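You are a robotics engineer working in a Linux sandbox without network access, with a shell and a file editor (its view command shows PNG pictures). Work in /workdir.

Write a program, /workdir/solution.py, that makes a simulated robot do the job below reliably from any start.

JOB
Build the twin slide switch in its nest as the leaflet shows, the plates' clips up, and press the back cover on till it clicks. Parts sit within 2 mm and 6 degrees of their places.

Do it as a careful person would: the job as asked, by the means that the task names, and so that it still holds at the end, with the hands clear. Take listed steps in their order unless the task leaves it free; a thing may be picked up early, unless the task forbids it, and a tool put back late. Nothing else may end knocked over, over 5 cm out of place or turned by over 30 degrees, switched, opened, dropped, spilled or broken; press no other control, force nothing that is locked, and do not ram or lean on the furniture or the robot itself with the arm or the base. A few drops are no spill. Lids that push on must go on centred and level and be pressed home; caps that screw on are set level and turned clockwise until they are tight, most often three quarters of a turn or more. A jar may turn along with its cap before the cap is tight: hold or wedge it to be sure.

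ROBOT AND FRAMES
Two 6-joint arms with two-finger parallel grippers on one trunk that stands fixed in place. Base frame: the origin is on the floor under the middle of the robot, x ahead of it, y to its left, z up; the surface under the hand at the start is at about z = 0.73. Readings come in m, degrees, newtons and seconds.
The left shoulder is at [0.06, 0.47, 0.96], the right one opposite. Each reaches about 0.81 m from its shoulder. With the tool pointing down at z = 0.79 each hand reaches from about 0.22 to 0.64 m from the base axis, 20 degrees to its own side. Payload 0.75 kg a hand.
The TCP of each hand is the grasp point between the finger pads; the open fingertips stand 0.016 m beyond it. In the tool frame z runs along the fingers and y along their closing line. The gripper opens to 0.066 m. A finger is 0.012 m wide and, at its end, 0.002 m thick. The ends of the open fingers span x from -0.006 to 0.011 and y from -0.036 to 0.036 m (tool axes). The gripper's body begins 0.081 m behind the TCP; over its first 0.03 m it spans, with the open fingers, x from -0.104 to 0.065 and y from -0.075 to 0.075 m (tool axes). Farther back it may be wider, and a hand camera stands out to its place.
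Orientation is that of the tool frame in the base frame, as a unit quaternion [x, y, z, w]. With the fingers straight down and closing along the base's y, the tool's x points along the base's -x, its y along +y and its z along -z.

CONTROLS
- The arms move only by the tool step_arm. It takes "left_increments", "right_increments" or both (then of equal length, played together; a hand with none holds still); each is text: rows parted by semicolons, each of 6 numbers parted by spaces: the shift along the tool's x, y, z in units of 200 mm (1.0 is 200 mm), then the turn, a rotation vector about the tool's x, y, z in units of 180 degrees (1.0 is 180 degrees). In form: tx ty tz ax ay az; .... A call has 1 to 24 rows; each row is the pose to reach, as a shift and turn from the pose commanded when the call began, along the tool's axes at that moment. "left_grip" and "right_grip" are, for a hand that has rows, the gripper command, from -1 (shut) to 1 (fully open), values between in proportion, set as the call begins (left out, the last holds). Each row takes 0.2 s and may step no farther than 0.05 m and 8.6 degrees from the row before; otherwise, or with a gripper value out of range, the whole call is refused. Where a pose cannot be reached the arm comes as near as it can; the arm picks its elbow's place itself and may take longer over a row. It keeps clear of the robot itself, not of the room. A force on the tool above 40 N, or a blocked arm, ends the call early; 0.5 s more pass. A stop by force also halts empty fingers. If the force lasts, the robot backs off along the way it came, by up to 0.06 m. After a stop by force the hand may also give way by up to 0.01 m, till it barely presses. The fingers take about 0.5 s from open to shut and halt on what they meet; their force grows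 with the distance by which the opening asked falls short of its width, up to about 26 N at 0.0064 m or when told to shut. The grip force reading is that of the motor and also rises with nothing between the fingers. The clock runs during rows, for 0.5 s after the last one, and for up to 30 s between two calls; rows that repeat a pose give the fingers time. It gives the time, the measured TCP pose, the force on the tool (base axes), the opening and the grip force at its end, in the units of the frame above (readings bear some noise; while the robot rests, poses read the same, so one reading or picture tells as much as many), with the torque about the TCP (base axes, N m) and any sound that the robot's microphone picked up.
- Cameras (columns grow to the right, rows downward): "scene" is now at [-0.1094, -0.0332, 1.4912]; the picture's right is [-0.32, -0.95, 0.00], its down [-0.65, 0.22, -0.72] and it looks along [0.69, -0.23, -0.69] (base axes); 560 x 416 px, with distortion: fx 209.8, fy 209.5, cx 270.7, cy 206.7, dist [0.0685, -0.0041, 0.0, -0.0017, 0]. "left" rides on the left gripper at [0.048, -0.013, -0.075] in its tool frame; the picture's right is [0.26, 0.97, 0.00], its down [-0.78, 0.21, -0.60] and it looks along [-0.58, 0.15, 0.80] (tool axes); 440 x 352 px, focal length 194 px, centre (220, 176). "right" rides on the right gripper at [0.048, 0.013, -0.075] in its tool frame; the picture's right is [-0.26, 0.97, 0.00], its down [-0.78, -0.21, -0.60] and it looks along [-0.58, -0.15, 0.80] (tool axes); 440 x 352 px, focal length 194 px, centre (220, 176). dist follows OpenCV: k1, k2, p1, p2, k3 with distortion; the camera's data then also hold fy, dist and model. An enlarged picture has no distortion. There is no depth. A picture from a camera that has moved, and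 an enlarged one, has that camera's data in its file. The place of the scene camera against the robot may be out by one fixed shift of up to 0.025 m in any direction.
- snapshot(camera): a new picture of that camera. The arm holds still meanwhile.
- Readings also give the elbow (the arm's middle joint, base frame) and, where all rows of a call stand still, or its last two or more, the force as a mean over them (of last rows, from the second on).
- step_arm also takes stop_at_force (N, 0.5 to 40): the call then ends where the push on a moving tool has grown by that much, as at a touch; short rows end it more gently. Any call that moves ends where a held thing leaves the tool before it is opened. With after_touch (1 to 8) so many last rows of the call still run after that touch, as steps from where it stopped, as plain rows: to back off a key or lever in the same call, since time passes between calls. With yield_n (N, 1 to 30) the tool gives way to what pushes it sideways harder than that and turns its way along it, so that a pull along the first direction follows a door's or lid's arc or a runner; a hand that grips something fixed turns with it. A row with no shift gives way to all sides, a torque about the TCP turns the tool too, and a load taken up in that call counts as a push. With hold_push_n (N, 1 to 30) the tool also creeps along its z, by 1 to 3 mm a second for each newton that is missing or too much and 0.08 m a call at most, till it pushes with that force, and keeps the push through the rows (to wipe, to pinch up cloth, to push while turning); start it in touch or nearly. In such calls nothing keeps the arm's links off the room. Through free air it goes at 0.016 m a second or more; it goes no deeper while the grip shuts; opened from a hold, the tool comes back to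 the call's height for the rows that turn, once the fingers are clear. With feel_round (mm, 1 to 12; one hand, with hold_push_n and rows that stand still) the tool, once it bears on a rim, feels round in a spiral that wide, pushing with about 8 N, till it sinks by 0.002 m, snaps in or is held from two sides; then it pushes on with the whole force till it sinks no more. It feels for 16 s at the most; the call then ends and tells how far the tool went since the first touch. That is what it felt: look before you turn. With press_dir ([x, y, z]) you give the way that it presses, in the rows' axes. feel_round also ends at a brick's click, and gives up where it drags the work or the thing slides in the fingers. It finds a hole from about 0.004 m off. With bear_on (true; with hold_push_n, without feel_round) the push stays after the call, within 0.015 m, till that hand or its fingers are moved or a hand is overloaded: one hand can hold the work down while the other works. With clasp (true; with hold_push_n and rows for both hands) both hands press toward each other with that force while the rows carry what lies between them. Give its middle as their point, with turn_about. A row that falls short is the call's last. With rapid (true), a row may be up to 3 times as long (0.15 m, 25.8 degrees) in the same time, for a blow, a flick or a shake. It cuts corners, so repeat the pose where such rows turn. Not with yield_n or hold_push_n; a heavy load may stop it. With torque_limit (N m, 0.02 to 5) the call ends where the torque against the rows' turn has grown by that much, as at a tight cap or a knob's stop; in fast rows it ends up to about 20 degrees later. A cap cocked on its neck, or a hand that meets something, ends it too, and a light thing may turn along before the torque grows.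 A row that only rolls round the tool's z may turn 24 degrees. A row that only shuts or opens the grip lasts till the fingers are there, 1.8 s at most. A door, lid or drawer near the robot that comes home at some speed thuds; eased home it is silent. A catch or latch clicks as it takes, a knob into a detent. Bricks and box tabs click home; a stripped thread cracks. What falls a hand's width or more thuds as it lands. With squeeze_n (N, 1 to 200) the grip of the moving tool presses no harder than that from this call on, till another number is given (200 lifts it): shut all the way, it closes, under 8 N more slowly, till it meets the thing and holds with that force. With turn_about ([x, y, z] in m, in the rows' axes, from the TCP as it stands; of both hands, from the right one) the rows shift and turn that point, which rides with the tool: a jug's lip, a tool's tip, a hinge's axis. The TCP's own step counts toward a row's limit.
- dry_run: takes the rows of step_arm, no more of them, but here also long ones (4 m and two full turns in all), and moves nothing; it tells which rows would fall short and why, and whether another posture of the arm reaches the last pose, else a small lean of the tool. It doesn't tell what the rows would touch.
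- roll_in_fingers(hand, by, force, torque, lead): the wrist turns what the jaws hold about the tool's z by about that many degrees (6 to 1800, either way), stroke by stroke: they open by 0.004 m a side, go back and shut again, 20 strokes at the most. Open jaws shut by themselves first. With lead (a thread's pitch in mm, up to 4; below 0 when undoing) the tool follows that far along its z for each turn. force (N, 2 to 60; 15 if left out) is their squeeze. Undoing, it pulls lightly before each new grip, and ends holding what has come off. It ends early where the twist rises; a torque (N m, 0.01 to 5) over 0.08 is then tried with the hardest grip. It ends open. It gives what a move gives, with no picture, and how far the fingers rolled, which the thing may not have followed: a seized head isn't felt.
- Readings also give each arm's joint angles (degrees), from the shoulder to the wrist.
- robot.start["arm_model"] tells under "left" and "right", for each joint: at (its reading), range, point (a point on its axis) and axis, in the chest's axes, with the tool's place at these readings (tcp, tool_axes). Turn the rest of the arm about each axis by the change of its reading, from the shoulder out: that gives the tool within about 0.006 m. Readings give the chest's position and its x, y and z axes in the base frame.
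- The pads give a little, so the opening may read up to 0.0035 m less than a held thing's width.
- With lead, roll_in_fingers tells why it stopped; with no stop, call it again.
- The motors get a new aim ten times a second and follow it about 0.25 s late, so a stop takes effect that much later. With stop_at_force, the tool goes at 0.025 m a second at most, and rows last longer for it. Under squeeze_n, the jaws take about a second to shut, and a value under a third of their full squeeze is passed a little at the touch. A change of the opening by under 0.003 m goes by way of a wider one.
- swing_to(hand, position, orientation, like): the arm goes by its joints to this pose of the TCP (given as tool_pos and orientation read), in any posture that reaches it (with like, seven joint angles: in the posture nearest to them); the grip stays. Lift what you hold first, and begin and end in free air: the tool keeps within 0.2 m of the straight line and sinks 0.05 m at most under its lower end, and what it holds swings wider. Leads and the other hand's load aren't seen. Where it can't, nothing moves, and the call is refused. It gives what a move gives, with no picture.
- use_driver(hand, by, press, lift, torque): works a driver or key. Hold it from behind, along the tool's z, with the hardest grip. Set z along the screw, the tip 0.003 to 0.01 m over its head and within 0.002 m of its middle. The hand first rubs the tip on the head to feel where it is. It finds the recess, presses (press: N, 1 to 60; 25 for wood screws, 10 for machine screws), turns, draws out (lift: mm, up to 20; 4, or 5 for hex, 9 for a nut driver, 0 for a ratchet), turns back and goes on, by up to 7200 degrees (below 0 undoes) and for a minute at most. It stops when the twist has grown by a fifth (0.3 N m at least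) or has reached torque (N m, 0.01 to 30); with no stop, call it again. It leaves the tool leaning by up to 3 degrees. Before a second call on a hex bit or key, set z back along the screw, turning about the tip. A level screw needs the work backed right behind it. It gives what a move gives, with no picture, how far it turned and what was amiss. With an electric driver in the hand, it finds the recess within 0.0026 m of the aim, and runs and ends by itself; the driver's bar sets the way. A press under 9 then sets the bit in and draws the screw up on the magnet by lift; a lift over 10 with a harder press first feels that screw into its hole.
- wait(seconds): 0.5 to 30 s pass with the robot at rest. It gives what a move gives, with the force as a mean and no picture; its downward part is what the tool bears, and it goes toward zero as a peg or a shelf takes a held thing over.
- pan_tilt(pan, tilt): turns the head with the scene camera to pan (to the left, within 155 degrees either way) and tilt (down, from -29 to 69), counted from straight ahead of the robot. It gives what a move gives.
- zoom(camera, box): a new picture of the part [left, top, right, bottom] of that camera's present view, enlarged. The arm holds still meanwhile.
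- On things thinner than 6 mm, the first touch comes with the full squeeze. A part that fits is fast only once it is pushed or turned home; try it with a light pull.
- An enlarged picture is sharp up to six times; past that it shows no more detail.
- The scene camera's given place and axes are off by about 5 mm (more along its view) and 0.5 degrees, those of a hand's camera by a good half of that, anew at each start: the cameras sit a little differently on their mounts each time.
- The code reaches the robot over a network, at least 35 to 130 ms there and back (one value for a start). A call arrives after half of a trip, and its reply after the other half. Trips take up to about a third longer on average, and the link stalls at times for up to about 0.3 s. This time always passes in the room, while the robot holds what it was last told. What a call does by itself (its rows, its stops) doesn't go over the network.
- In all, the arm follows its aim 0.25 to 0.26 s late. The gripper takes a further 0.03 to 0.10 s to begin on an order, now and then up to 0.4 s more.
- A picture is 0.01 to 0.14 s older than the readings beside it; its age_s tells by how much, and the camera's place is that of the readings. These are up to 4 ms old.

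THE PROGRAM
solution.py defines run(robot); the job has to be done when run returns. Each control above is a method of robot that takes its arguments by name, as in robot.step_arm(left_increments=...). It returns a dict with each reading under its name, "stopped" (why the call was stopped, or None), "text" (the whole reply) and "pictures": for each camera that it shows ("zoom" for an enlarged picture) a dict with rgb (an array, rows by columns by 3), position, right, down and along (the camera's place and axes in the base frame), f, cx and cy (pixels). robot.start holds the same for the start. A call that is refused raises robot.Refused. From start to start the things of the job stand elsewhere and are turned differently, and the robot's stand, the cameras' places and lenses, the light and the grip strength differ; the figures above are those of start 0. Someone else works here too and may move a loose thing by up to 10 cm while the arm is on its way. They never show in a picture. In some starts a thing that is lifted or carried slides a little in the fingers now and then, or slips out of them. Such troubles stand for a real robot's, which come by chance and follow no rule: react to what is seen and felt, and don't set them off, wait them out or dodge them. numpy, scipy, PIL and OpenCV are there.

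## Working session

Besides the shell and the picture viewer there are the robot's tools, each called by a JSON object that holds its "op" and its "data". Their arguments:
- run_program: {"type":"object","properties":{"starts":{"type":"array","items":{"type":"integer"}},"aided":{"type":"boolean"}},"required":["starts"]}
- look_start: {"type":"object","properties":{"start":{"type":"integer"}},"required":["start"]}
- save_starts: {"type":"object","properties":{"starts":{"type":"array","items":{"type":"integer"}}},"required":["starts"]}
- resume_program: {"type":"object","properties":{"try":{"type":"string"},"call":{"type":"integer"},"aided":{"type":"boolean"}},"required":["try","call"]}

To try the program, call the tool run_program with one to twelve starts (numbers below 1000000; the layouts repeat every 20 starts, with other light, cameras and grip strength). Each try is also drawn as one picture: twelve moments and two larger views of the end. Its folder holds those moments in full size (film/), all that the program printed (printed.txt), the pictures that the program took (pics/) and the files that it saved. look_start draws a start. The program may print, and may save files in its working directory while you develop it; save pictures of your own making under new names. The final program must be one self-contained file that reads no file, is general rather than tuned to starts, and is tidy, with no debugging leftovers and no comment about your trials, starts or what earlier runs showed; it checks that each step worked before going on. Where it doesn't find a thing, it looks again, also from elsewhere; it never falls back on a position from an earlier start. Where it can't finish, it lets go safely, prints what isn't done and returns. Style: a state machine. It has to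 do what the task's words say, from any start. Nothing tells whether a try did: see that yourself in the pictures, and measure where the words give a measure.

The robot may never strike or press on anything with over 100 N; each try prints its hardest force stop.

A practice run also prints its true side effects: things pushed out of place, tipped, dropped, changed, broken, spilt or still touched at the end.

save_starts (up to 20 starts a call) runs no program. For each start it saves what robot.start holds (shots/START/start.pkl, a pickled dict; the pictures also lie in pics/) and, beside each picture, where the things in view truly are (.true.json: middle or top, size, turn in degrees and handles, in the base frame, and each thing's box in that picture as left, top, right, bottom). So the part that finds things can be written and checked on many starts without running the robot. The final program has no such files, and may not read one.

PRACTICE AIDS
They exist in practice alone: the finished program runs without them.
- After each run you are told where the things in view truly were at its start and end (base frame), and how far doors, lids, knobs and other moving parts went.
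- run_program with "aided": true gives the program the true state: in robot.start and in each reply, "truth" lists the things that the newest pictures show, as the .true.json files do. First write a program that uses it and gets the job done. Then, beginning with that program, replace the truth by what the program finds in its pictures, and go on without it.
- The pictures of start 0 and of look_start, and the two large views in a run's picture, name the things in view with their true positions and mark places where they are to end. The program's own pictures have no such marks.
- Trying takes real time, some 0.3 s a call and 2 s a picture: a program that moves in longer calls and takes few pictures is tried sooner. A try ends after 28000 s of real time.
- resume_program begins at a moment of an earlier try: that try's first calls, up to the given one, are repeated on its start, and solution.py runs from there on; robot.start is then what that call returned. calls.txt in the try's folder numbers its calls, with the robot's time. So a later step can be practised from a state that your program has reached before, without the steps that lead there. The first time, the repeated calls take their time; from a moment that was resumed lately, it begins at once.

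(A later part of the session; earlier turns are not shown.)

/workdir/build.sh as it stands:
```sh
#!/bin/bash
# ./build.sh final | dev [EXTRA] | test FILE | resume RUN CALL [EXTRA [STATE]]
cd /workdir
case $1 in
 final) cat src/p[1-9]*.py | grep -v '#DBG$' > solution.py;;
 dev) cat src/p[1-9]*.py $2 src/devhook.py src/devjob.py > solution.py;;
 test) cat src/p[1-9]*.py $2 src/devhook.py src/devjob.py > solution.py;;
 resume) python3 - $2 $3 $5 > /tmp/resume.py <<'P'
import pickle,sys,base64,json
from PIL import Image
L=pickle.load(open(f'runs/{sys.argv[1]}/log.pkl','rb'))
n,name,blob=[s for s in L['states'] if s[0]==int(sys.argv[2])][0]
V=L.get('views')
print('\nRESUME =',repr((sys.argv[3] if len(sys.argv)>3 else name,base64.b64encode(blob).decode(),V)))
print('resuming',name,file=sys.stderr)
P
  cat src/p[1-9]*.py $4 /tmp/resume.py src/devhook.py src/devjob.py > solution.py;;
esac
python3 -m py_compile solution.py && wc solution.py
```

```bash
cd /workdir && sed -n 1,250p src/p6_job.py
```

```text
# ---------------------------------------------------------------- the job

class Job:
    """The state machine. Each state is a method that returns the next state, or None at the end."""
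    HOVER = 55 * MM
    PATIENCE = 60
    GOOD = 0.45
    # Where the tries at a seat aim, relative to its middle (mm).
    AIMS = ((0, 0), (0, 0), (0, 0.9), (0, -0.9), (1, 0), (-1, 0))

    def __init__(self, robot):
        self.robot, self.bench = robot, Bench(robot)
        self.arms = [Arm(robot, side) for side in ('left', 'right')]
        self.steps, self.effort, self.looks, self.tries, self.faults = list(STEPS), 0, 0, 0, 0
        self.arm = self.part = self.route = self.pick = self.grasp = self.goal = None
        self.oriented, self.slider_offset = False, 0.0

    def run(self, state):
        while state:
            self.effort += 1
            if self.effort > self.PATIENCE + 10 * (self.grasp is not None):
                state = self.give_up
            enter(self, state)  #DBG
            try:
                state = state()
            except (Trouble, self.robot.Refused) as trouble:
                print(trouble)
                dbg('TROUBLE', trouble)  #DBG
                state = None if state in (self.give_up, self.finish) else self.recover

    # states: getting to know the bench

    def prepare(self):
        for arm in self.arms:
            arm.relax()
            if not arm.calibrate():
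                self.park(arm)
                arm.calibrate()
        return self.survey

    def survey(self):
        """Maps the bench with the arms out of the way, if need be with the head turned another way."""
        self.use(None)
        for pan in (0, 15, -15):
            self.bench.survey([step.kind for step in self.steps], pan)
            dbg('  found', *['%s%s' % (t.kind.name[:3], np.round(t.centre / MM).astype(int)) for t in self.bench.things])  #DBG
            if self.bench.fixtures and any(thing.kind is self.steps[0].kind for thing in self.bench.loose):
                return self.choose if self.oriented else self.orient
        print(f'the {self.steps[0].kind.name if self.bench.fixtures else "nest"} is nowhere to be seen')
        return self.give_up

    def orient(self):
        """Lets each hand look at two fixtures, so that its arm learns its biases."""
        self.oriented = True
        bench, space, views = self.bench, Space(self.bench), pointing(np.array([-15, 0, 85]) * MM)
        for arm in self.arms:
            costs = np.array([space.cost(arm, shift(thing.centre) @ views, Arm.OPEN) for thing in bench.fixtures])
            costs[1:] += 3
            for k in [k for k in np.argsort(costs.min(1))[:2] if np.isfinite(costs[k].min())]:
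                self.use(arm)
                arm.glide(space.path(arm, shift(bench.fixtures[k].centre) @ views[costs[k].argmin()]))
                self.sight(arm.look(self.surroundings(bench.fixtures[k])), bench.fixtures[k])
        return self.choose

    # states: taking a part

    def choose(self):
        """Decides on the next part: one that lies astray in the nest, else the one that the leaflet asks for."""
        bench, step = self.bench, self.steps[0]
        parts = bench.strays or [thing for thing in bench.loose if thing.kind is step.kind]
        if not parts:
            return self.survey
        self.slider_offset = apply(inverse(self.base), bench.seated[-2].centre)[0] if step.kind is A_PLATE else 0.0
        routes = [Route(bench, self.arms, part, self.seats(step.release) if part.kind is step.kind else []) for part in parts]
        picks = [min(route.best_pick(part.pose), route.best_pick(above(part.pose, 20 * MM), doubt=50), key=attrgetter('cost'))
                 for route, part in zip(routes, parts)]
        self.pick, self.route, self.part = min(zip(picks, routes, parts), key=lambda option: option[0].cost)
        dbg('  part', self.part.kind.name, 'pick', show_pick(self.pick))  #DBG
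        if np.isinf(self.pick.cost):
            bench.letdowns.append((self.part.kind, self.part.centre))
            raise Trouble(f'no hand can get at the {self.part.kind.name}')
        self.looks = 0
        return self.approach

    def approach(self):
        """Takes a hand over the part and finds the part with that hand's camera."""
        arm = self.use(self.pick.arm)
        arm.glide(Space(self.bench).path(arm, above(self.pick.pose, self.HOVER)), **arm.grip(Arm.OPEN))
        if not self.locate():
            self.bench.letdowns.append((self.part.kind, self.part.centre))
            self.bench.loose.remove(self.part)
            return self.survey
        self.looks += 1
        self.pick = self.route.best_pick(self.part.pose, arm, self.looks ** 2)
        dbg('  pick', show_pick(self.pick))  #DBG
        if np.isinf(self.pick.cost):
            return self.choose
        return self.grip if self.pick.arm is arm and angle(self.pick.pose, arm.pose) < 25 * DEG else self.approach

    def grip(self):
        """Comes close, measures the part once more and shuts the fingers on it."""
        arm, part, pick, kind = self.arm, self.part, self.pick, self.part.kind
        planned, spread = inverse(part.pose) @ pick.pose, (3, 3, 0.8, 0.6, 0.6, 3)
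        arm.line(above(pick.pose, 20 * MM), **arm.grip(pick.opening))
        picture = arm.look(cube(part.centre, 0.7 * kind.shape.radius + 6 * MM))
        found = search(picture, kind.shape, kind.colour, [part.pose], 6 * MM, spread, self.around(part))
        found = measure(picture, kind.shape, kind.colour, [found.pose], spread, self.around(part))
        dbg('  low look q %.2f' % found.quality, difference(found.pose, part.pose) / UNITS)  #DBG
        if found.quality < self.GOOD:
            arm.rise(self.HOVER - 20 * MM)
            return self.approach
        part.pose = found.pose
        arm.lower_to(part.pose @ planned)
        arm.relax()
        if arm.pose[2, 3] > (part.pose @ planned)[2, 3] + 3.5 * MM:
            dbg('  HIGH', difference(arm.pose, part.pose @ planned) / UNITS)  #DBG
            arm.rise(self.HOVER)
            return self.approach
        # The jaws will centre the part and turn it square to them; most of any other miss stays.
        nominal, pinch = inverse(pick.grasp), shift(apply(pick.grasp, Fingers.TIP))
        part.pose = turn(pick.twist * DEG * Z, part.centre) @ part.pose
        miss = difference(inverse(arm.pose) @ part.pose @ pinch, nominal @ pinch) * (1, 0, 1, 0.7, 1, 0.2)
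        self.grasp = inverse(shift(miss[:3]) @ turn(miss[3:], Fingers.TIP) @ nominal)
        arm.jaws(0)
        dbg('  gap', arm.gap / MM, 'of', pick.width / MM)  #DBG
        if not self.holds():
            raise Trouble(f'the fingers missed the {kind.name}')
        return self.lift

    def lift(self):
        arm, part = self.arm, self.part
        self.bench.loose.remove(part)
        self.tries = 0
        if part.kind is self.steps[0].kind is A_PLATE and self.sits(part.pose, 5):
            return self.centre
        arm.rise(self.HOVER)
        self.measure_grasp(arm.look(apply(self.held, part.kind.shape.corners * 1.3)), 1.0)
        return self.carry

    def carry(self):
        """Takes the part to over its seat, or to a free spot if it can't be seated as it is held."""
        arm, bench = self.arm, self.bench
        may_seat = self.pick.final and self.tries < len(self.AIMS) and self.effort < self.PATIENCE
        self.goal, to_seat = self.route.destination(arm, self.grasp, self.pick.width, may_seat)
        top = max(apply(thing.pose, thing.kind.shape.corners)[..., 2].max() for thing in [bench.nest] + bench.seated)
        arm.glide(Space(bench).path(arm, above(self.goal @ self.grasp, top + 22 * MM - self.goal[2, 3] if to_seat else 30 * MM)))
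        return self.align if to_seat else self.set_down

    def set_down(self):
        """Stands the part on the bench, to be taken again in another way."""
        arm, part = self.arm, self.part
        self.measure_grasp(arm.look(apply(self.held, part.kind.shape.corners * 1.3)), 0.7)
        arm.lower_to(above(self.goal @ self.grasp, 3 * MM))
        ground = part.kind.bottom(self.goal)
        arm.touch_down(part.kind.bottom(self.held) - ground)
        dbg('  FELT bench at %.1f' % ((part.kind.bottom(self.held) - ground) / MM))  #DBG
        part.pose = part.kind.grounded(part.kind.levelled(self.held), ground)
        arm.relax()
        self.let_go(12 * MM)
        self.bench.loose.append(part)
        return self.choose

    # states: seating a part

    def align(self):
        """Brings the part to just over its seat, with the nest and the part in one picture."""
        arm, step = self.arm, self.steps[0]
        self.tries += 1
        self.sight_nest()
        if not self.route.destination(arm, self.grasp, self.pick.width, True)[1]:
            return self.carry
        arm.line(self.seat(step.entry + 22) @ self.grasp)
        arm.lower_to(self.seat(step.entry + 4) @ self.grasp, learn=0.6)
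        self.sight_nest()
        return self.insert

    def insert(self):
        """Lowers the part, feels for the way in if it lands on a rim, and lets go only if it has gone deep enough."""
        arm, step = self.arm, self.steps[0]
        for each in self.arms:
            each.heard_click = False
        aside = shift(np.r_[self.AIMS[(self.tries - 1) % len(self.AIMS)], 0] * MM)
        arm.lower_to(self.seat(step.entry - 0.5) @ aside @ self.grasp)
        self.sink()
        for radius in (1.4, 2, 2.5, 3, 3.4):
            level = self.standing
            if not step.margin - 0.5 < level < step.entry - step.release + 3:
                break
            arm.circle(self.seat(step.release + level) @ aside @ self.grasp, radius * MM)
            dbg('  FELT round', difference(inverse(self.seat(step.release)) @ self.held, np.eye(4)) / UNITS)  #DBG
            if self.standing < level - 1.2:
                self.sink()
        if self.standing > step.margin:
            arm.rise((step.entry - step.release - self.standing + 22) * MM)
            return self.align if self.tries < len(self.AIMS) else self.carry
        return self.centre if step.kind is A_PLATE else self.release

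    def centre(self):
        """Sweeps a plate along its channel, so that it drops between the lips of its slider and takes that along.
        As this may shift the frame, the frame is measured anew before gentler strokes bring both to its middle."""
        arm, step, self.slider_offset, lead = self.arm, self.steps[0], 0.0, 0.0
        seat = self.seat(step.release + min(self.standing, 1))
        arm.sweep(seat @ self.grasp, seat[:3, 0], 0, 7.5 * MM, 1.5)
        dbg('  CENTRE wide %.1f at %.1f' % (apply(inverse(seat), self.held[:3, 3])[0] / MM, self.standing))  #DBG
        self.sight_nest()
        if self.standing > step.margin:
            return self.align
        seat = self.seat(step.release + self.standing)
        for attempt in range(8):
            off = apply(inverse(seat), self.held[:3, 3])[0]
            dbg('  CENTRE off %.1f at %.1f' % (off / MM, self.standing))  #DBG
            if abs(off) < (0.3 + 0.04 * attempt) * MM:
                break
            lead -= 0.5 * off
            arm.sweep(seat @ self.grasp, seat[:3, 0], lead, 3.2 * MM, 0.6)
        return self.release

    def release(self):
        self.part.pose = self.seat(self.steps[0].height)
        if self.part.kind is not A_PLATE:
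            self.arm.relax()
        self.let_go(5 * MM)
        return self.inspect

    def inspect(self):
        """Checks by a picture that the part sits in its place. If not, it counts as loose again."""
        step, part, kind = self.steps[0], self.part, self.part.kind
        picture = self.sight_nest()
        poses = [self.seat(step.height) @ shift(along * MM * X) for along in (0, -2.2, 2.2)]
        found = measure(picture, kind.shape, kind.colour, poses, (2, 2, 0.5, 0.5, 0.5, 3), self.around(part), least=step.notice)
        dbg('  SEATED', kind.name, 'q %.2f' % found.quality, difference(inverse(self.seat(step.height)) @ found.pose, np.eye(4)) / UNITS)  #DBG
        part.pose = found.pose
        # A cover can only have come down that far around the frame.
        if kind is not THE_COVER and (found.quality < 0.4 or not self.sits(found.pose, step.play + 0.2 * self.faults)):
            print(f'the {kind.name} does not sit right yet')
            self.faults += 1
            self.bench.loose.append(part)
            return self.choose
        if kind is THE_FRAME:
            part.pose = facing_away(part.pose)
        self.bench.seated.append(part)
        self.steps.pop(0)
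        self.effort = self.tries = self.faults = 0
        return self.choose if self.steps else self.press

    def press(self):
        """Pushes on the middle of the cover with the shut fingers, ever harder, till it clicks."""
        bench, space, cover = self.bench, Space(self.bench), self.bench.seated[-1]
```

```bash
cd /workdir && sed -n 251,480p src/p6_job.py; cat src/devhook.py src/devjob.py
```

```text
        self.tries += 1
        poses = shift(apply(cover.pose, 26 * MM * Z)) @ pointing(Fingers.TIP)
        costs = np.array([space.cost(arm, above(poses, 8 * MM), 0) + np.maximum(arm.joints(poses)[0][:, 1] / DEG - 56, 0)
                          + 3 * (1 + poses[:, 2, 2]) for arm in self.arms])
        side, k = np.unravel_index(costs.argmin(), costs.shape)
        arm, touch = self.use(self.arms[side]), inverse(cover.pose) @ poses[k]
        arm.glide(space.path(arm, above(poses[k], 35 * MM)))
        self.sight_nest()
        arm.line(above(cover.pose @ touch, 25 * MM), **arm.grip(0))
        arm.lower_to(above(cover.pose @ touch, 4 * MM))
        arm.touch_down(14 * MM)
        q = arm.q
        for force in range(4, 25, 4):
            was_home = self.clicked
            arm.press(q, force)
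            dbg('  PRESS', force, difference(arm.pose, arm.true(q)) / UNITS, _LOG['calls'][-1][2][arm.side + '_mean force'])  #DBG
            if was_home and force > 8:
                break
        arm.relax()
        arm.rise(45 * MM)
        return self.check_click

    def check_click(self):
        if self.clicked:
            return self.finish
        return self.press if self.tries < 3 else self.give_up

    def finish(self):
        self.use(None)
        print('The switch is built and its cover has clicked home.')

    # states: mishaps

    def recover(self):
        """Gets the hand clear after a step that didn't work, and goes on with the part if it is still held."""
        arm = self.arm
        for each in self.arms:
            each.relax()
        if self.grasp is not None and self.part not in self.bench.loose and self.holds():
            self.tries += 1
            arm.rise(20 * MM)
            return self.carry
        if self.grasp is not None:
            self.let_go(12 * MM)
        elif arm and arm.pose[2, 3] < BENCH + 0.1:
            arm.rise(45 * MM)
        return self.survey if self.steps else self.check_click

    def give_up(self):
        print('Not done:', ', '.join([f'seating the {step.kind.name}' for step in self.steps] + ['pressing the cover home']))
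        if self.grasp is not None:
            with suppress(Trouble, self.robot.Refused):
                self.arm.rise(self.bench.ground(*self.held[:2, 3]) - self.part.kind.bottom(self.held))
            self.let_go(12 * MM)
        self.use(None)

    # the hands

    def use(self, arm):
        """Makes an arm the working one and parks the other."""
        for other in self.arms:
            if other is not arm:
                self.park(other)
        self.arm = arm
        return arm

    def park(self, arm):
        target = shift(0.22, np.sign(arm.shoulder[1]) * 0.55, 1.0) @ turn(np.pi * Y)
        if norm(arm.pose[:3, 3] - target[:3, 3]) > 0.08:
            arm.glide(Space(self.bench).path(arm, target))

    def holds(self):
        return -4.5 * MM < self.arm.gap - self.pick.width < 2.5 * MM

    @property
    def held(self):
        return self.arm.pose @ inverse(self.grasp)

    @property
    def standing(self):
        """How much higher the held part is than where it may be let go (mm)."""
        return (self.held[2, 3] - self.seat(self.steps[0].release)[2, 3]) / MM

    @property
    def clicked(self):
        return any(arm.heard_click for arm in self.arms)

    def let_go(self, room):
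        self.arm.jaws(self.pick.width + room)
        self.grasp = None
        self.arm.rise(45 * MM)

    def sink(self):
        self.arm.touch_down((self.standing - self.steps[0].stop) * MM)
        dbg('  FELT', difference(inverse(self.seat(self.steps[0].release)) @ self.held, np.eye(4)) / UNITS)  #DBG

    # the seats

    @property
    def base(self):
        """The nest's pose; once the frame is in, the pose that the nest would have if the frame lay true in it."""
        seated = self.bench.seated
        return above(seated[0].pose, -STEPS[0].height * MM) if seated else self.bench.nest.pose

    def seats(self, height):
        """The poses in which the step's part is right, at some height (mm). A plate follows its slider."""
        step = self.steps[0]
        seat = self.base @ shift(self.slider_offset, step.across * MM, height * MM)
        return [seat] if step.kind is A_PLATE else [seat, seat @ HALF_TURN]

    def seat(self, height):
        return min(self.seats(height), key=lambda pose: angle(pose, self.goal))

    def sits(self, pose, play):
        miss = difference(inverse(self.seat(self.steps[0].height)) @ pose, np.eye(4)) / UNITS
        return np.all(np.abs(miss) < (play, 1.8, 3, 6, 3.3, 4))

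    # the hands' cameras

    def around(self, thing):
        """Whatever may hide a thing from the hand's camera."""
        held = [] if self.grasp is None else [(self.part.kind.shape, self.held)]
        return [self.arm.fingers()] + held + self.bench.bodies(thing)

    def spread(self, thing):
        """How far from its place on the map the hand's camera may see a thing (mm, degrees)."""
        return np.hypot(self.arm.spread(thing.centre), thing.slack)

    def leeway(self, thing):
        return min(2.5 * self.spread(thing)[:2].max() + 4, 40) * MM

    def surroundings(self, thing):
        corners = apply(thing.pose, thing.kind.shape.corners.reshape(-1, 3))
        return np.concatenate([corners + 0.7 * self.leeway(thing) * way for way in (X, -X, Y, -Y)])

    def adopt(self, picture, thing, found, known):
        """Corrects the arm by a sighting of a large thing that lies level, and then the thing by the picture."""
        arm, kind, centre = self.arm, thing.kind, shift(thing.kind.shape.centre)
        if not arm.learn(found.pose @ centre, known @ centre, found.doubt + np.diag((thing.slack * UNITS) ** 2)):
            return False
        seen = arm.pose @ arm.camera @ inverse(picture.pose) @ found.pose
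        picture.pose = arm.pose @ arm.camera
        self.bench.move(thing, fit(picture, kind.shape, kind.colour, seen, thing.slack, self.around(thing), 1.2, known).pose)
        return True

    def sight(self, picture, fixture):
        """Finds a fixture in the hand's picture, and makes the arm, the map and the picture agree on it."""
        kind, spread = fixture.kind, self.spread(fixture)
        known = kind.grounded(kind.levelled(fixture.pose), BENCH)
        poses = [above(known, rise * spread[2] * MM) @ turn(twist * spread[5] * DEG * Z) for rise in (0, -1, 1) for twist in (0, -1, 1)]
        far = search(picture, kind.shape, kind.colour, poses, self.leeway(fixture), 2.5 * spread, self.around(fixture))
        near = search(picture, kind.shape, kind.colour, [known], 0, 1.5 * spread, self.around(fixture))
        found = near if near.quality + 0.15 / spread[:2].max() > far.quality else far
        dbg('  fixture', kind.name, 'q %.2f seen %.2f' % near[1:3], 'far %.2f' % far.quality, (far.pose - near.pose)[:3, 3] / MM, 'spread', spread)  #DBG
        if found.quality < 0.25 or not self.adopt(picture, fixture, found, known):
            self.arm.doubt *= 1.5
            return False
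        fixture.slack = np.array([0.7, 0.7, 0.6, 0.3, 0.3, 0.4])
        return True

    def sight_nest(self):
        """Measures the nest, the frame in it and the part in the fingers, all in one picture."""
        arm, bench = self.arm, self.bench
        held = np.empty((0, 3)) if self.grasp is None else apply(self.held, self.part.kind.shape.corners.reshape(-1, 3) * 1.1)
        for _ in range(3):
            picture = arm.look(np.r_[self.surroundings(bench.nest), held])
            if self.grasp is not None:
                self.measure_grasp(picture, 0.25, 1.0)
            if self.sight(picture, bench.nest):
                break
            arm.rise(12 * MM)
        else:
            raise Trouble('the hand camera cannot make out the nest')
        if bench.seated and self.steps:
            frame, middle = bench.seated[0], above(bench.nest.pose, STEPS[0].height * MM)
            found = fit(picture, FRAME, 'dark', middle, (0.6, 0.6, 0.05, 0.05, 0.05, 0.8), self.around(frame), 1.3)
            dbg('  frame q %.2f' % found.quality, difference(inverse(bench.nest.pose) @ found.pose, np.eye(4)) / UNITS)  #DBG
            correction = found.pose @ inverse(frame.pose)
            for thing in bench.seated if found.quality > 0.3 else ():
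                thing.pose = correction @ thing.pose
        return picture

    def locate(self):
        """Finds the part in the hand's picture, however it lies."""
        arm, bench, part, kind = self.arm, self.bench, self.part, self.part.kind
        fixture = bench.support(part.centre, 8 * MM)
        points = cube(part.centre, 0.7 * (self.leeway(part) + kind.shape.radius))
        picture = arm.look(np.r_[points, self.surroundings(fixture)] if fixture else points)
        if fixture:
            self.sight(picture, fixture)
        tight = np.hypot(arm.spread(part.centre), (20, 20, 0.7, 0.5, 0.5, 10))
        loose = np.hypot(tight, (0, 0, 2, 4, 4, 0))
        groups = [([part.pose], loose, 0.07)]
        for level in bench.levels(part.centre):
            poses = kind.lying(np.r_[part.centre[:2], level])
            groups += [([pose for pose in poses if lies_flat(pose)], tight, 0),
                       ([pose for pose in poses if not lies_flat(pose)], loose, 0.07)]
        options = []
        for poses, spread, handicap in (group for group in groups if group[0]):
            found = search(picture, kind.shape, kind.colour, poses, self.leeway(part), spread, self.around(part), 4)
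            options.append((found.quality - handicap - min(bench.misfit(kind.shape, found.pose) / (15 * MM), 0.2), found))
        found = max(options, key=lambda option: option[0])[1]
        dbg('  located q %.2f' % found.quality, show_pose(found.pose, kind), 'options', ' '.join('%.2f/%.2f' % (s, f.quality) for s, f in options))  #DBG
        if found.quality > self.GOOD:
            part.pose = found.pose
        return found.quality > self.GOOD

    def measure_grasp(self, picture, slack, least=0.65):
        """Measures where the part sits in the fingers, between whose pads it may have slid."""
        arm, kind = self.arm, self.part.kind
        if not self.holds():
            raise Trouble(f'the {kind.name} has slipped out of the fingers')
        spread = slack * np.array([1.5, 0.5, 1, 1.5, 2, 1.2])
        found = measure(picture, kind.shape, kind.colour, [self.held], spread, [arm.fingers()] + self.bench.bodies(),
                        arm.pose[:3, :3], (4, 0.7, 4, 2, 10, 2), least)
        dbg('  in hand q %.2f' % found.quality, 'moved', difference(inverse(arm.pose) @ found.pose @ shift(kind.shape.centre), inverse(self.grasp) @ shift(kind.shape.centre)) / UNITS, 'gap %.1f' % (arm.gap / MM))  #DBG
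        self.grasp = inverse(found.pose) @ arm.pose


def run(robot):
    job = Job(robot)
    job.run(job.prepare)


# ================================================================ DEV HOOK (not in the final program)
import pickle as _pk, time as _time, traceback as _tb
np.set_printoptions(precision=2, suppress=True, linewidth=200)
_LOG = {'calls': [], 'fits': [], 'notes': []}
def dbg(*a):
    _LOG['notes'].append((len(_LOG['calls']) - 1, ' '.join(str(x) for x in a)))
class _Logged:
    def __init__(s, robot):
        s._r = robot; s.start = robot.start; s.Refused = robot.Refused
        _LOG['views'] = RESUME[2] if globals().get('RESUME') else {c: dict({k: np.array(p[k]).tolist() for k in ('f', 'cx', 'cy', 'position', 'right', 'down', 'along')}, rgb=np.shape(p['rgb'])) for c, p in robot.start['pictures'].items()}
        _LOG['calls'].append(('start', {}, {k: v for k, v in robot.start.items() if k != 'pictures'}))
    def __getattr__(s, name):
        if name.startswith('__'): raise AttributeError(name)
        def f(**kw):
            try: r = getattr(s._r, name)(**kw)
            except s.Refused as e:
                dbg('REFUSED', name, e); print('REFUSED', name, e); raise
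            _LOG['calls'].append((name, kw, {k: v for k, v in r.items() if k != 'pictures'}))
            for p in r.get('pictures', {}).values(): p['tag'] = len(_LOG['calls']) - 1
            return r
        return f
_pinit = Picture.__init__
def _pi(self, data):
    _pinit(self, data); self.tag = data.get('tag', 0)
Picture.__init__ = _pi
def _sname(sh):
    if isinstance(sh, Fingers): return ('Fingers', 2 * abs(sh.corners[0][0][1]))
    return next((k for k, v in globals().items() if v is sh and k.isupper()), '?')
_fit, _search, _depth = fit, search, [0]
def _rec(kind, picture, shape, pose, r, others):
    _LOG['fits'].append(dict(kind=kind, tag=picture.tag, cam=picture.pose.copy(), shape=_sname(shape), start=pose, pose=r.pose, q=r.quality, seen=r.seen,
                             others=[(_sname(s), T) for s, T in others]))
def fit(picture, shape, colour, pose, spread, others=(), *a, **k):
    r = _fit(picture, shape, colour, pose, spread, others, *a, **k)
    if not _depth[0]: _rec('fit', picture, shape, pose, r, others)
    return r
def search(picture, shape, colour, poses, radius, spread, others=(), *a, **k):
    _depth[0] += 1
    try: r = _search(picture, shape, colour, poses, radius, spread, others, *a, **k)
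    finally: _depth[0] -= 1
    _rec('search', picture, shape, poses[0], r, others)
    return r
_measure = measure
def measure(picture, shape, colour, pose, spread, others=(), *a, **k):
    _depth[0] += 1
    try: r = _measure(picture, shape, colour, pose, spread, others, *a, **k)
    finally: _depth[0] -= 1
    _rec('measure', picture, shape, pose, r, others)
    return r
_run = run
def run(robot):
    try: _run(_Logged(robot))
    except Exception: print(_tb.format_exc()[-900:])
    finally:
        if not globals().get('REPLAY'): _pk.dump(_LOG, open('log.pkl', 'wb'))

import io as _io, zlib as _zl, base64 as _b64
_LOG['states'] = []
class _P(_pk.Pickler):
    def persistent_id(s, o):
        if isinstance(o, _Logged): return 'robot'
        if isinstance(o, Picture): return 'None'
        if isinstance(o, (Kind, Shape, Step)): 
            if isinstance(o, Step): return 'STEPS[%d]' % STEPS.index(o)
            return next(k for k, v in globals().items() if v is o and k.isupper())
        if type(o).__module__ == __name__ and not isinstance(o, type):
            return None
        if isinstance(o, type) and o.__name__ in globals() and globals()[o.__name__] is o: return o.__name__
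def _freeze(job):
    f = _io.BytesIO(); _P(f).dump(job); return _zl.compress(f.getvalue(), 4)
def _thaw(blob, robot):
    u = _pk.Unpickler(_io.BytesIO(_zl.decompress(blob))); u.persistent_load = lambda k: eval(k, globals(), {'robot': robot}); return u.load()
def enter(job, state):
    t = [c[2]['time_s'] for c in _LOG['calls'] if 'time_s' in c[2]][-1]
    dbg(state.__name__.upper(), 't=%.0f' % t)
    if not globals().get('REPLAY'):
        _LOG['states'].append((len(_LOG['calls']) - 1, state.__name__, _freeze(job)))
    stop = globals().get('STOP')
    if stop and stop(job, state): raise SystemError('STOP')
def show_pose(T, kind):
    return '%s yaw %.0f tilt %.0f' % (np.round(apply(T, kind.shape.centre) / MM, 1), np.arctan2(T[1, 0], T[0, 0]) / DEG, np.arccos(min(1, T[2, 2])) / DEG)
def show_pick(p):
    return ('TWIST%d ' % p.twist if p.twist else '') + 'cost %.1f %s lean %.0f (on part %.0f) width %.0f open %.0f q %s' % (p.cost, p.arm.side, np.arccos(min(1, -p.pose[2, 2])) / DEG, np.arccos(min(1, -p.grasp[2, 2])) / DEG, p.width / MM, p.opening / MM, np.round(p.arm.joints(p.pose)[0] / DEG))
if globals().get('RESUME'):
    def _run(robot):
        robot.start = dict(robot.start, pictures={c: dict(v, rgb=np.zeros(v['rgb'])) for c, v in RESUME[2].items()})
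        job = _thaw(_b64.b64decode(RESUME[1]), robot)
        job.run(getattr(job, RESUME[0]))
```

```bash
cd /workdir && ./build.sh dev
```

```text
 1697 11491 91559 solution.py
```

{"op": "run_program", "data": {"starts": [15516,20100,21201,22303,23406,24513,25618,26719], "aided": true}}

```text
start 15516: the program ran to its end; ended at 722 s after 416 calls; force stops 0; side effects: none; picture: runs/032_start15516/film.png
truly, at the start (base frame, m): slide switch frame middle [0.448, 0.277, 0.74], turned 127.0 degrees; green slider middle [0.567, -0.134, 0.742], turned -137.0 degrees; red slider middle [0.361, -0.155, 0.742], turned 5.0 degrees; staked switch plate middle [0.471, -0.205, 0.746], turned -90.0 degrees; terminal block middle [0.574, 0.026, 0.739], turned 110.0 degrees; staked switch plate middle [0.506, -0.195, 0.738], turned -93.0 degrees; terminal block middle [0.573, -0.319, 0.739], turned 86.0 degrees; back cover middle [0.302, -0.41, 0.742], turned -122.0 degrees; nest insert middle [0.465, -0.495, 0.737], turned -94.0 degrees; guide pillar middle [0.65, -0.44, 0.78], turned -90.0 degrees; leaflet middle [0.732, -0.139, 0.863], turned -95.0 degrees; guide pillar middle [0.65, -0.48, 0.78], turned -90.0 degrees; staking punch middle [0.65, -0.52, 0.758], turned -90.0 degrees; staking punch middle [0.65, -0.56, 0.758], turned -90.0 degrees
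truly, at the end (base frame, m): slide switch frame middle [0.491, -0.08, 0.756], turned 90.0 degrees; red slider middle [0.509, -0.079, 0.748], turned 90.0 degrees; staked switch plate middle [0.509, -0.079, 0.76], turned -90.0 degrees; terminal block middle [0.473, -0.079, 0.772], turned 90.0 degrees; terminal block middle [0.508, -0.079, 0.772], turned 90.0 degrees; back cover middle [0.491, -0.08, 0.763], turned 90.0 degrees; nest insert middle [0.465, -0.495, 0.737], turned -94.0 degrees; die spring middle [0.46, -0.795, 0.752], turned -90.0 degrees
The switch is built and its cover has clicked home.

start 20100: the program ran to its end; ended at 829 s after 434 calls; force stops 0; side effects: none; picture: runs/032_start20100/film.png
truly, at the start (base frame, m): slide switch frame middle [0.368, 0.173, 0.74], turned 2.0 degrees; green slider middle [0.574, 0.241, 0.738], turned -120.0 degrees; red slider middle [0.54, 0.102, 0.742], turned 35.0 degrees; staked switch plate middle [0.484, -0.096, 0.742], turned -77.0 degrees; terminal block middle [0.473, 0.142, 0.739], turned -177.0 degrees; staked switch plate middle [0.519, -0.105, 0.746], turned -90.0 degrees; terminal block middle [0.592, -0.293, 0.739], turned 67.0 degrees; back cover middle [0.3, -0.075, 0.742], turned -18.0 degrees; nest insert middle [0.465, -0.395, 0.737], turned -94.0 degrees; guide pillar middle [0.65, -0.34, 0.78], turned -90.0 degrees; leaflet middle [0.73, -0.033, 0.863], turned -95.0 degrees; guide pillar middle [0.65, -0.38, 0.78], turned -90.0 degrees
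truly, at the end (base frame, m): slide switch frame middle [0.49, 0.019, 0.756], turned 90.0 degrees; green slider middle [0.472, 0.02, 0.748], turned 90.0 degrees; staked switch plate middle [0.473, 0.019, 0.76], turned -90.0 degrees; terminal block middle [0.509, 0.019, 0.772], turned 90.0 degrees; staked switch plate middle [0.508, 0.02, 0.76], turned -90.0 degrees; terminal block middle [0.473, 0.02, 0.772], turned 90.0 degrees; back cover middle [0.49, 0.019, 0.763], turned 90.0 degrees; die spring middle [0.46, -0.695, 0.752], turned -90.0 degrees; nest insert middle [0.465, -0.395, 0.737], turned -94.0 degrees; die spring middle [0.46, -0.76, 0.752], turned -90.0 degrees
The switch is built and its cover has clicked home.

start 21201: the program ran to its end; ended at 1285 s after 573 calls; force stops 0; side effects: none; picture: runs/032_start21201/film.png
truly, at the start (base frame, m): slide switch frame middle [0.346, 0.13, 0.74], turned 150.0 degrees; green slider middle [0.552, 0.124, 0.742], turned 116.0 degrees; red slider middle [0.563, 0.062, 0.742], turned 144.0 degrees; staked switch plate middle [0.471, -0.005, 0.746], turned -90.0 degrees; terminal block middle [0.407, -0.139, 0.739], turned 132.0 degrees; staked switch plate middle [0.509, -0.01, 0.743], turned -91.0 degrees; terminal block middle [0.401, 0.051, 0.739], turned -10.0 degrees; back cover middle [0.527, -0.148, 0.742], turned -122.0 degrees; leaflet middle [0.711, 0.147, 0.863], turned -96.0 degrees; nest insert middle [0.465, -0.295, 0.737], turned -94.0 degrees
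truly, at the end (base frame, m): slide switch frame middle [0.49, 0.12, 0.756], turned -90.0 degrees; green slider middle [0.471, 0.121, 0.749], turned 89.0 degrees; red slider middle [0.508, 0.121, 0.749], turned 90.0 degrees; staked switch plate middle [0.471, -0.005, 0.746], turned -90.0 degrees; terminal block middle [0.407, -0.139, 0.739], turned 132.0 degrees; staked switch plate middle [0.508, 0.121, 0.76], turned -90.0 degrees; terminal block middle [0.401, 0.051, 0.739], turned -10.0 degrees; back cover middle [0.527, -0.148, 0.742], turned -122.0 degrees; die spring middle [0.46, -0.595, 0.752], turned -90.0 degrees; die spring middle [0.46, -0.66, 0.752], turned -90.0 degrees
Not done: seating the switch plate, seating the terminal block, seating the terminal block, seating the back cover, pressing the cover home

start 22303: the program ran to its end; ended at 717 s after 376 calls; force stops 0; side effects: none; picture: runs/032_start22303/film.png
truly, at the start (base frame, m): slide switch frame middle [0.59, 0.296, 0.74], turned -119.0 degrees; green slider middle [0.505, 0.08, 0.742], turned -33.0 degrees; red slider middle [0.588, 0.145, 0.742], turned 111.0 degrees; staked switch plate middle [0.47, -0.148, 0.746], turned -83.0 degrees; terminal block middle [0.504, -0.312, 0.739], turned -156.0 degrees; staked switch plate middle [0.519, -0.162, 0.746], turned -88.0 degrees; terminal block middle [0.402, -0.091, 0.739], turned -66.0 degrees; back cover middle [0.304, -0.165, 0.742], turned 137.0 degrees
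truly, at the end (base frame, m): slide switch frame middle [0.49, -0.03, 0.756], turned 90.0 degrees; green slider middle [0.471, -0.03, 0.748], turned -90.0 degrees; red slider middle [0.508, -0.029, 0.748], turned 90.0 degrees; terminal block middle [0.472, -0.03, 0.772], turned 90.0 degrees; terminal block middle [0.508, -0.029, 0.772], turned -90.0 degrees; back cover middle [0.49, -0.03, 0.763], turned 90.0 degrees; nest insert middle [0.465, -0.445, 0.737], turned -94.0 degrees; die spring middle [0.46, -0.745, 0.752], turned -90.0 degrees; die spring middle [0.46, -0.81, 0.752], turned -90.0 degrees
The switch is built and its cover has clicked home.

start 23406: the program ran to its end; ended at 574 s after 316 calls; force stops 0; side effects: none; picture: runs/032_start23406/film.png
truly, at the start (base frame, m): slide switch frame middle [0.379, -0.151, 0.74], turned 7.0 degrees; green slider middle [0.486, 0.077, 0.745], turned -30.0 degrees; red slider middle [0.554, 0.188, 0.742], turned 102.0 degrees; staked switch plate middle [0.481, -0.049, 0.743], turned -83.0 degrees; terminal block middle [0.365, -0.243, 0.739], turned -30.0 degrees; staked switch plate middle [0.518, -0.046, 0.746], turned -92.0 degrees; terminal block middle [0.363, 0.07, 0.739], turned 139.0 degrees; back cover middle [0.502, -0.206, 0.742], turned -103.0 degrees; nest insert middle [0.465, -0.345, 0.737], turned -94.0 degrees; guide pillar middle [0.65, -0.29, 0.78], turned -90.0 degrees; guide pillar middle [0.65, -0.33, 0.78], turned -90.0 degrees
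truly, at the end (base frame, m): slide switch frame middle [0.317, 0.003, 0.74], turned 180.0 degrees; green slider middle [0.382, 0.21, 0.743], turned 179.0 degrees; red slider middle [0.554, 0.188, 0.742], turned 102.0 degrees; staked switch plate middle [0.481, -0.049, 0.743], turned -83.0 degrees; terminal block middle [0.365, -0.243, 0.739], turned -30.0 degrees; staked switch plate middle [0.518, -0.046, 0.746], turned -92.0 degrees; terminal block middle [0.363, 0.07, 0.739], turned 139.0 degrees; back cover middle [0.502, -0.206, 0.742], turned -103.0 degrees; die spring middle [0.46, -0.645, 0.752], turned -90.0 degrees; die spring middle [0.46, -0.71, 0.752], turned -90.0 degrees; nest insert middle [0.465, -0.345, 0.737], turned -94.0 degrees; punch plate middle [0.56, -0.685, 0.743], turned -87.0 degrees
the fingers missed the frame
the fingers missed the frame
the fingers missed the frame
the fingers missed the frame
the fingers missed the frame
Not done: seating the frame, seating the red slider, seating the green slider, seating the switch plate, seating the switch plate, seating the terminal block, seating the terminal block, seating the back cover, pressing the cover home

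start 24513: the program ran to its end; ended at 1059 s after 563 calls; force stops 0; side effects: none; picture: runs/032_start24513/film.png
truly, at the start (base frame, m): slide switch frame middle [0.505, 0.199, 0.74], turned 163.0 degrees; green slider middle [0.522, 0.133, 0.737], turned 176.0 degrees; red slider middle [0.621, 0.142, 0.742], turned 97.0 degrees; staked switch plate middle [0.485, -0.059, 0.738], turned -92.0 degrees; terminal block middle [0.304, 0.043, 0.739], turned -94.0 degrees; staked switch plate middle [0.519, -0.055, 0.746], turned -90.0 degrees; terminal block middle [0.385, 0.086, 0.739], turned 41.0 degrees; back cover middle [0.589, -0.169, 0.742], turned -39.0 degrees; nest insert middle [0.465, -0.345, 0.737], turned -94.0 degrees; leaflet middle [0.767, 0.145, 0.863], turned -92.0 degrees; guide pillar middle [0.65, -0.29, 0.78], turned -90.0 degrees
truly, at the end (base frame, m): slide switch frame middle [0.49, 0.069, 0.756], turned 90.0 degrees; green slider middle [0.473, 0.071, 0.748], turned 90.0 degrees; red slider middle [0.509, 0.068, 0.748], turned -90.0 degrees; terminal block middle [0.508, 0.069, 0.772], turned 90.0 degrees; terminal block middle [0.473, 0.07, 0.772], turned -90.0 degrees; back cover middle [0.49, 0.069, 0.763], turned 90.0 degrees; die spring middle [0.46, -0.645, 0.752], turned -90.0 degrees; die spring middle [0.46, -0.71, 0.752], turned -90.0 degrees; nest insert middle [0.465, -0.345, 0.737], turned -94.0 degrees
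the switch plate does not sit right yet
The switch is built and its cover has clicked home.

start 25618: the program ran to its end; ended at 749 s after 416 calls; force stops 0; side effects: none; picture: runs/032_start25618/film.png
truly, at the start (base frame, m): slide switch frame middle [0.333, 0.112, 0.74], turned -149.0 degrees; green slider middle [0.51, 0.151, 0.738], turned -176.0 degrees; red slider middle [0.417, 0.084, 0.742], turned -136.0 degrees; staked switch plate middle [0.472, -0.055, 0.746], turned -85.0 degrees; terminal block middle [0.411, -0.001, 0.739], turned -121.0 degrees; staked switch plate middle [0.519, -0.055, 0.746], turned -90.0 degrees; terminal block middle [0.416, -0.131, 0.739], turned -93.0 degrees; back cover middle [0.562, -0.219, 0.742], turned -170.0 degrees; leaflet middle [0.693, 0.18, 0.863], turned -93.0 degrees
truly, at the end (base frame, m): slide switch frame middle [0.491, 0.069, 0.756], turned 90.0 degrees; green slider middle [0.473, 0.07, 0.748], turned -90.0 degrees; red slider middle [0.508, 0.069, 0.748], turned -90.0 degrees; staked switch plate middle [0.508, 0.07, 0.76], turned -90.0 degrees; terminal block middle [0.508, 0.069, 0.772], turned -90.0 degrees; staked switch plate middle [0.473, 0.07, 0.76], turned -90.0 degrees; terminal block middle [0.473, 0.07, 0.772], turned -90.0 degrees; back cover middle [0.491, 0.069, 0.763], turned -90.0 degrees; die spring middle [0.46, -0.645, 0.752], turned -90.0 degrees; die spring middle [0.46, -0.71, 0.752], turned -90.0 degrees; nest insert middle [0.465, -0.345, 0.737], turned -94.0 degrees; punch plate middle [0.56, -0.685, 0.743], turned -87.0 degrees
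The switch is built and its cover has clicked home.

start 26719: the program ran to its end; ended at 899 s after 515 calls; force stops 0; side effects: none; picture: runs/032_start26719/film.png
truly, at the start (base frame, m): slide switch frame middle [0.413, 0.018, 0.74], turned -120.0 degrees; green slider middle [0.376, 0.172, 0.742], turned 109.0 degrees; red slider middle [0.501, 0.059, 0.742], turned -158.0 degrees; staked switch plate middle [0.487, -0.211, 0.738], turned -92.0 degrees; terminal block middle [0.401, -0.219, 0.739], turned 86.0 degrees; staked switch plate middle [0.52, -0.22, 0.746], turned -91.0 degrees; terminal block middle [0.582, -0.129, 0.739], turned -63.0 degrees; back cover middle [0.512, -0.376, 0.742], turned 87.0 degrees; nest insert middle [0.465, -0.495, 0.737], turned -94.0 degrees; guide pillar middle [0.65, -0.44, 0.78], turned -90.0 degrees; guide pillar middle [0.65, -0.48, 0.78], turned -90.0 degrees
truly, at the end (base frame, m): slide switch frame middle [0.491, -0.08, 0.756], turned -90.0 degrees; green slider middle [0.472, -0.08, 0.748], turned 90.0 degrees; red slider middle [0.508, -0.079, 0.748], turned -90.0 degrees; staked switch plate middle [0.508, -0.079, 0.76], turned -90.0 degrees; terminal block middle [0.508, -0.08, 0.772], turned 90.0 degrees; terminal block middle [0.473, -0.079, 0.772], turned -90.0 degrees; back cover middle [0.491, -0.08, 0.763], turned 90.0 degrees; nest insert middle [0.465, -0.495, 0.737], turned -94.0 degrees; die spring middle [0.46, -0.795, 0.752], turned -90.0 degrees
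the fingers missed the frame
the right arm was held up
The switch is built and its cover has clicked home.
```

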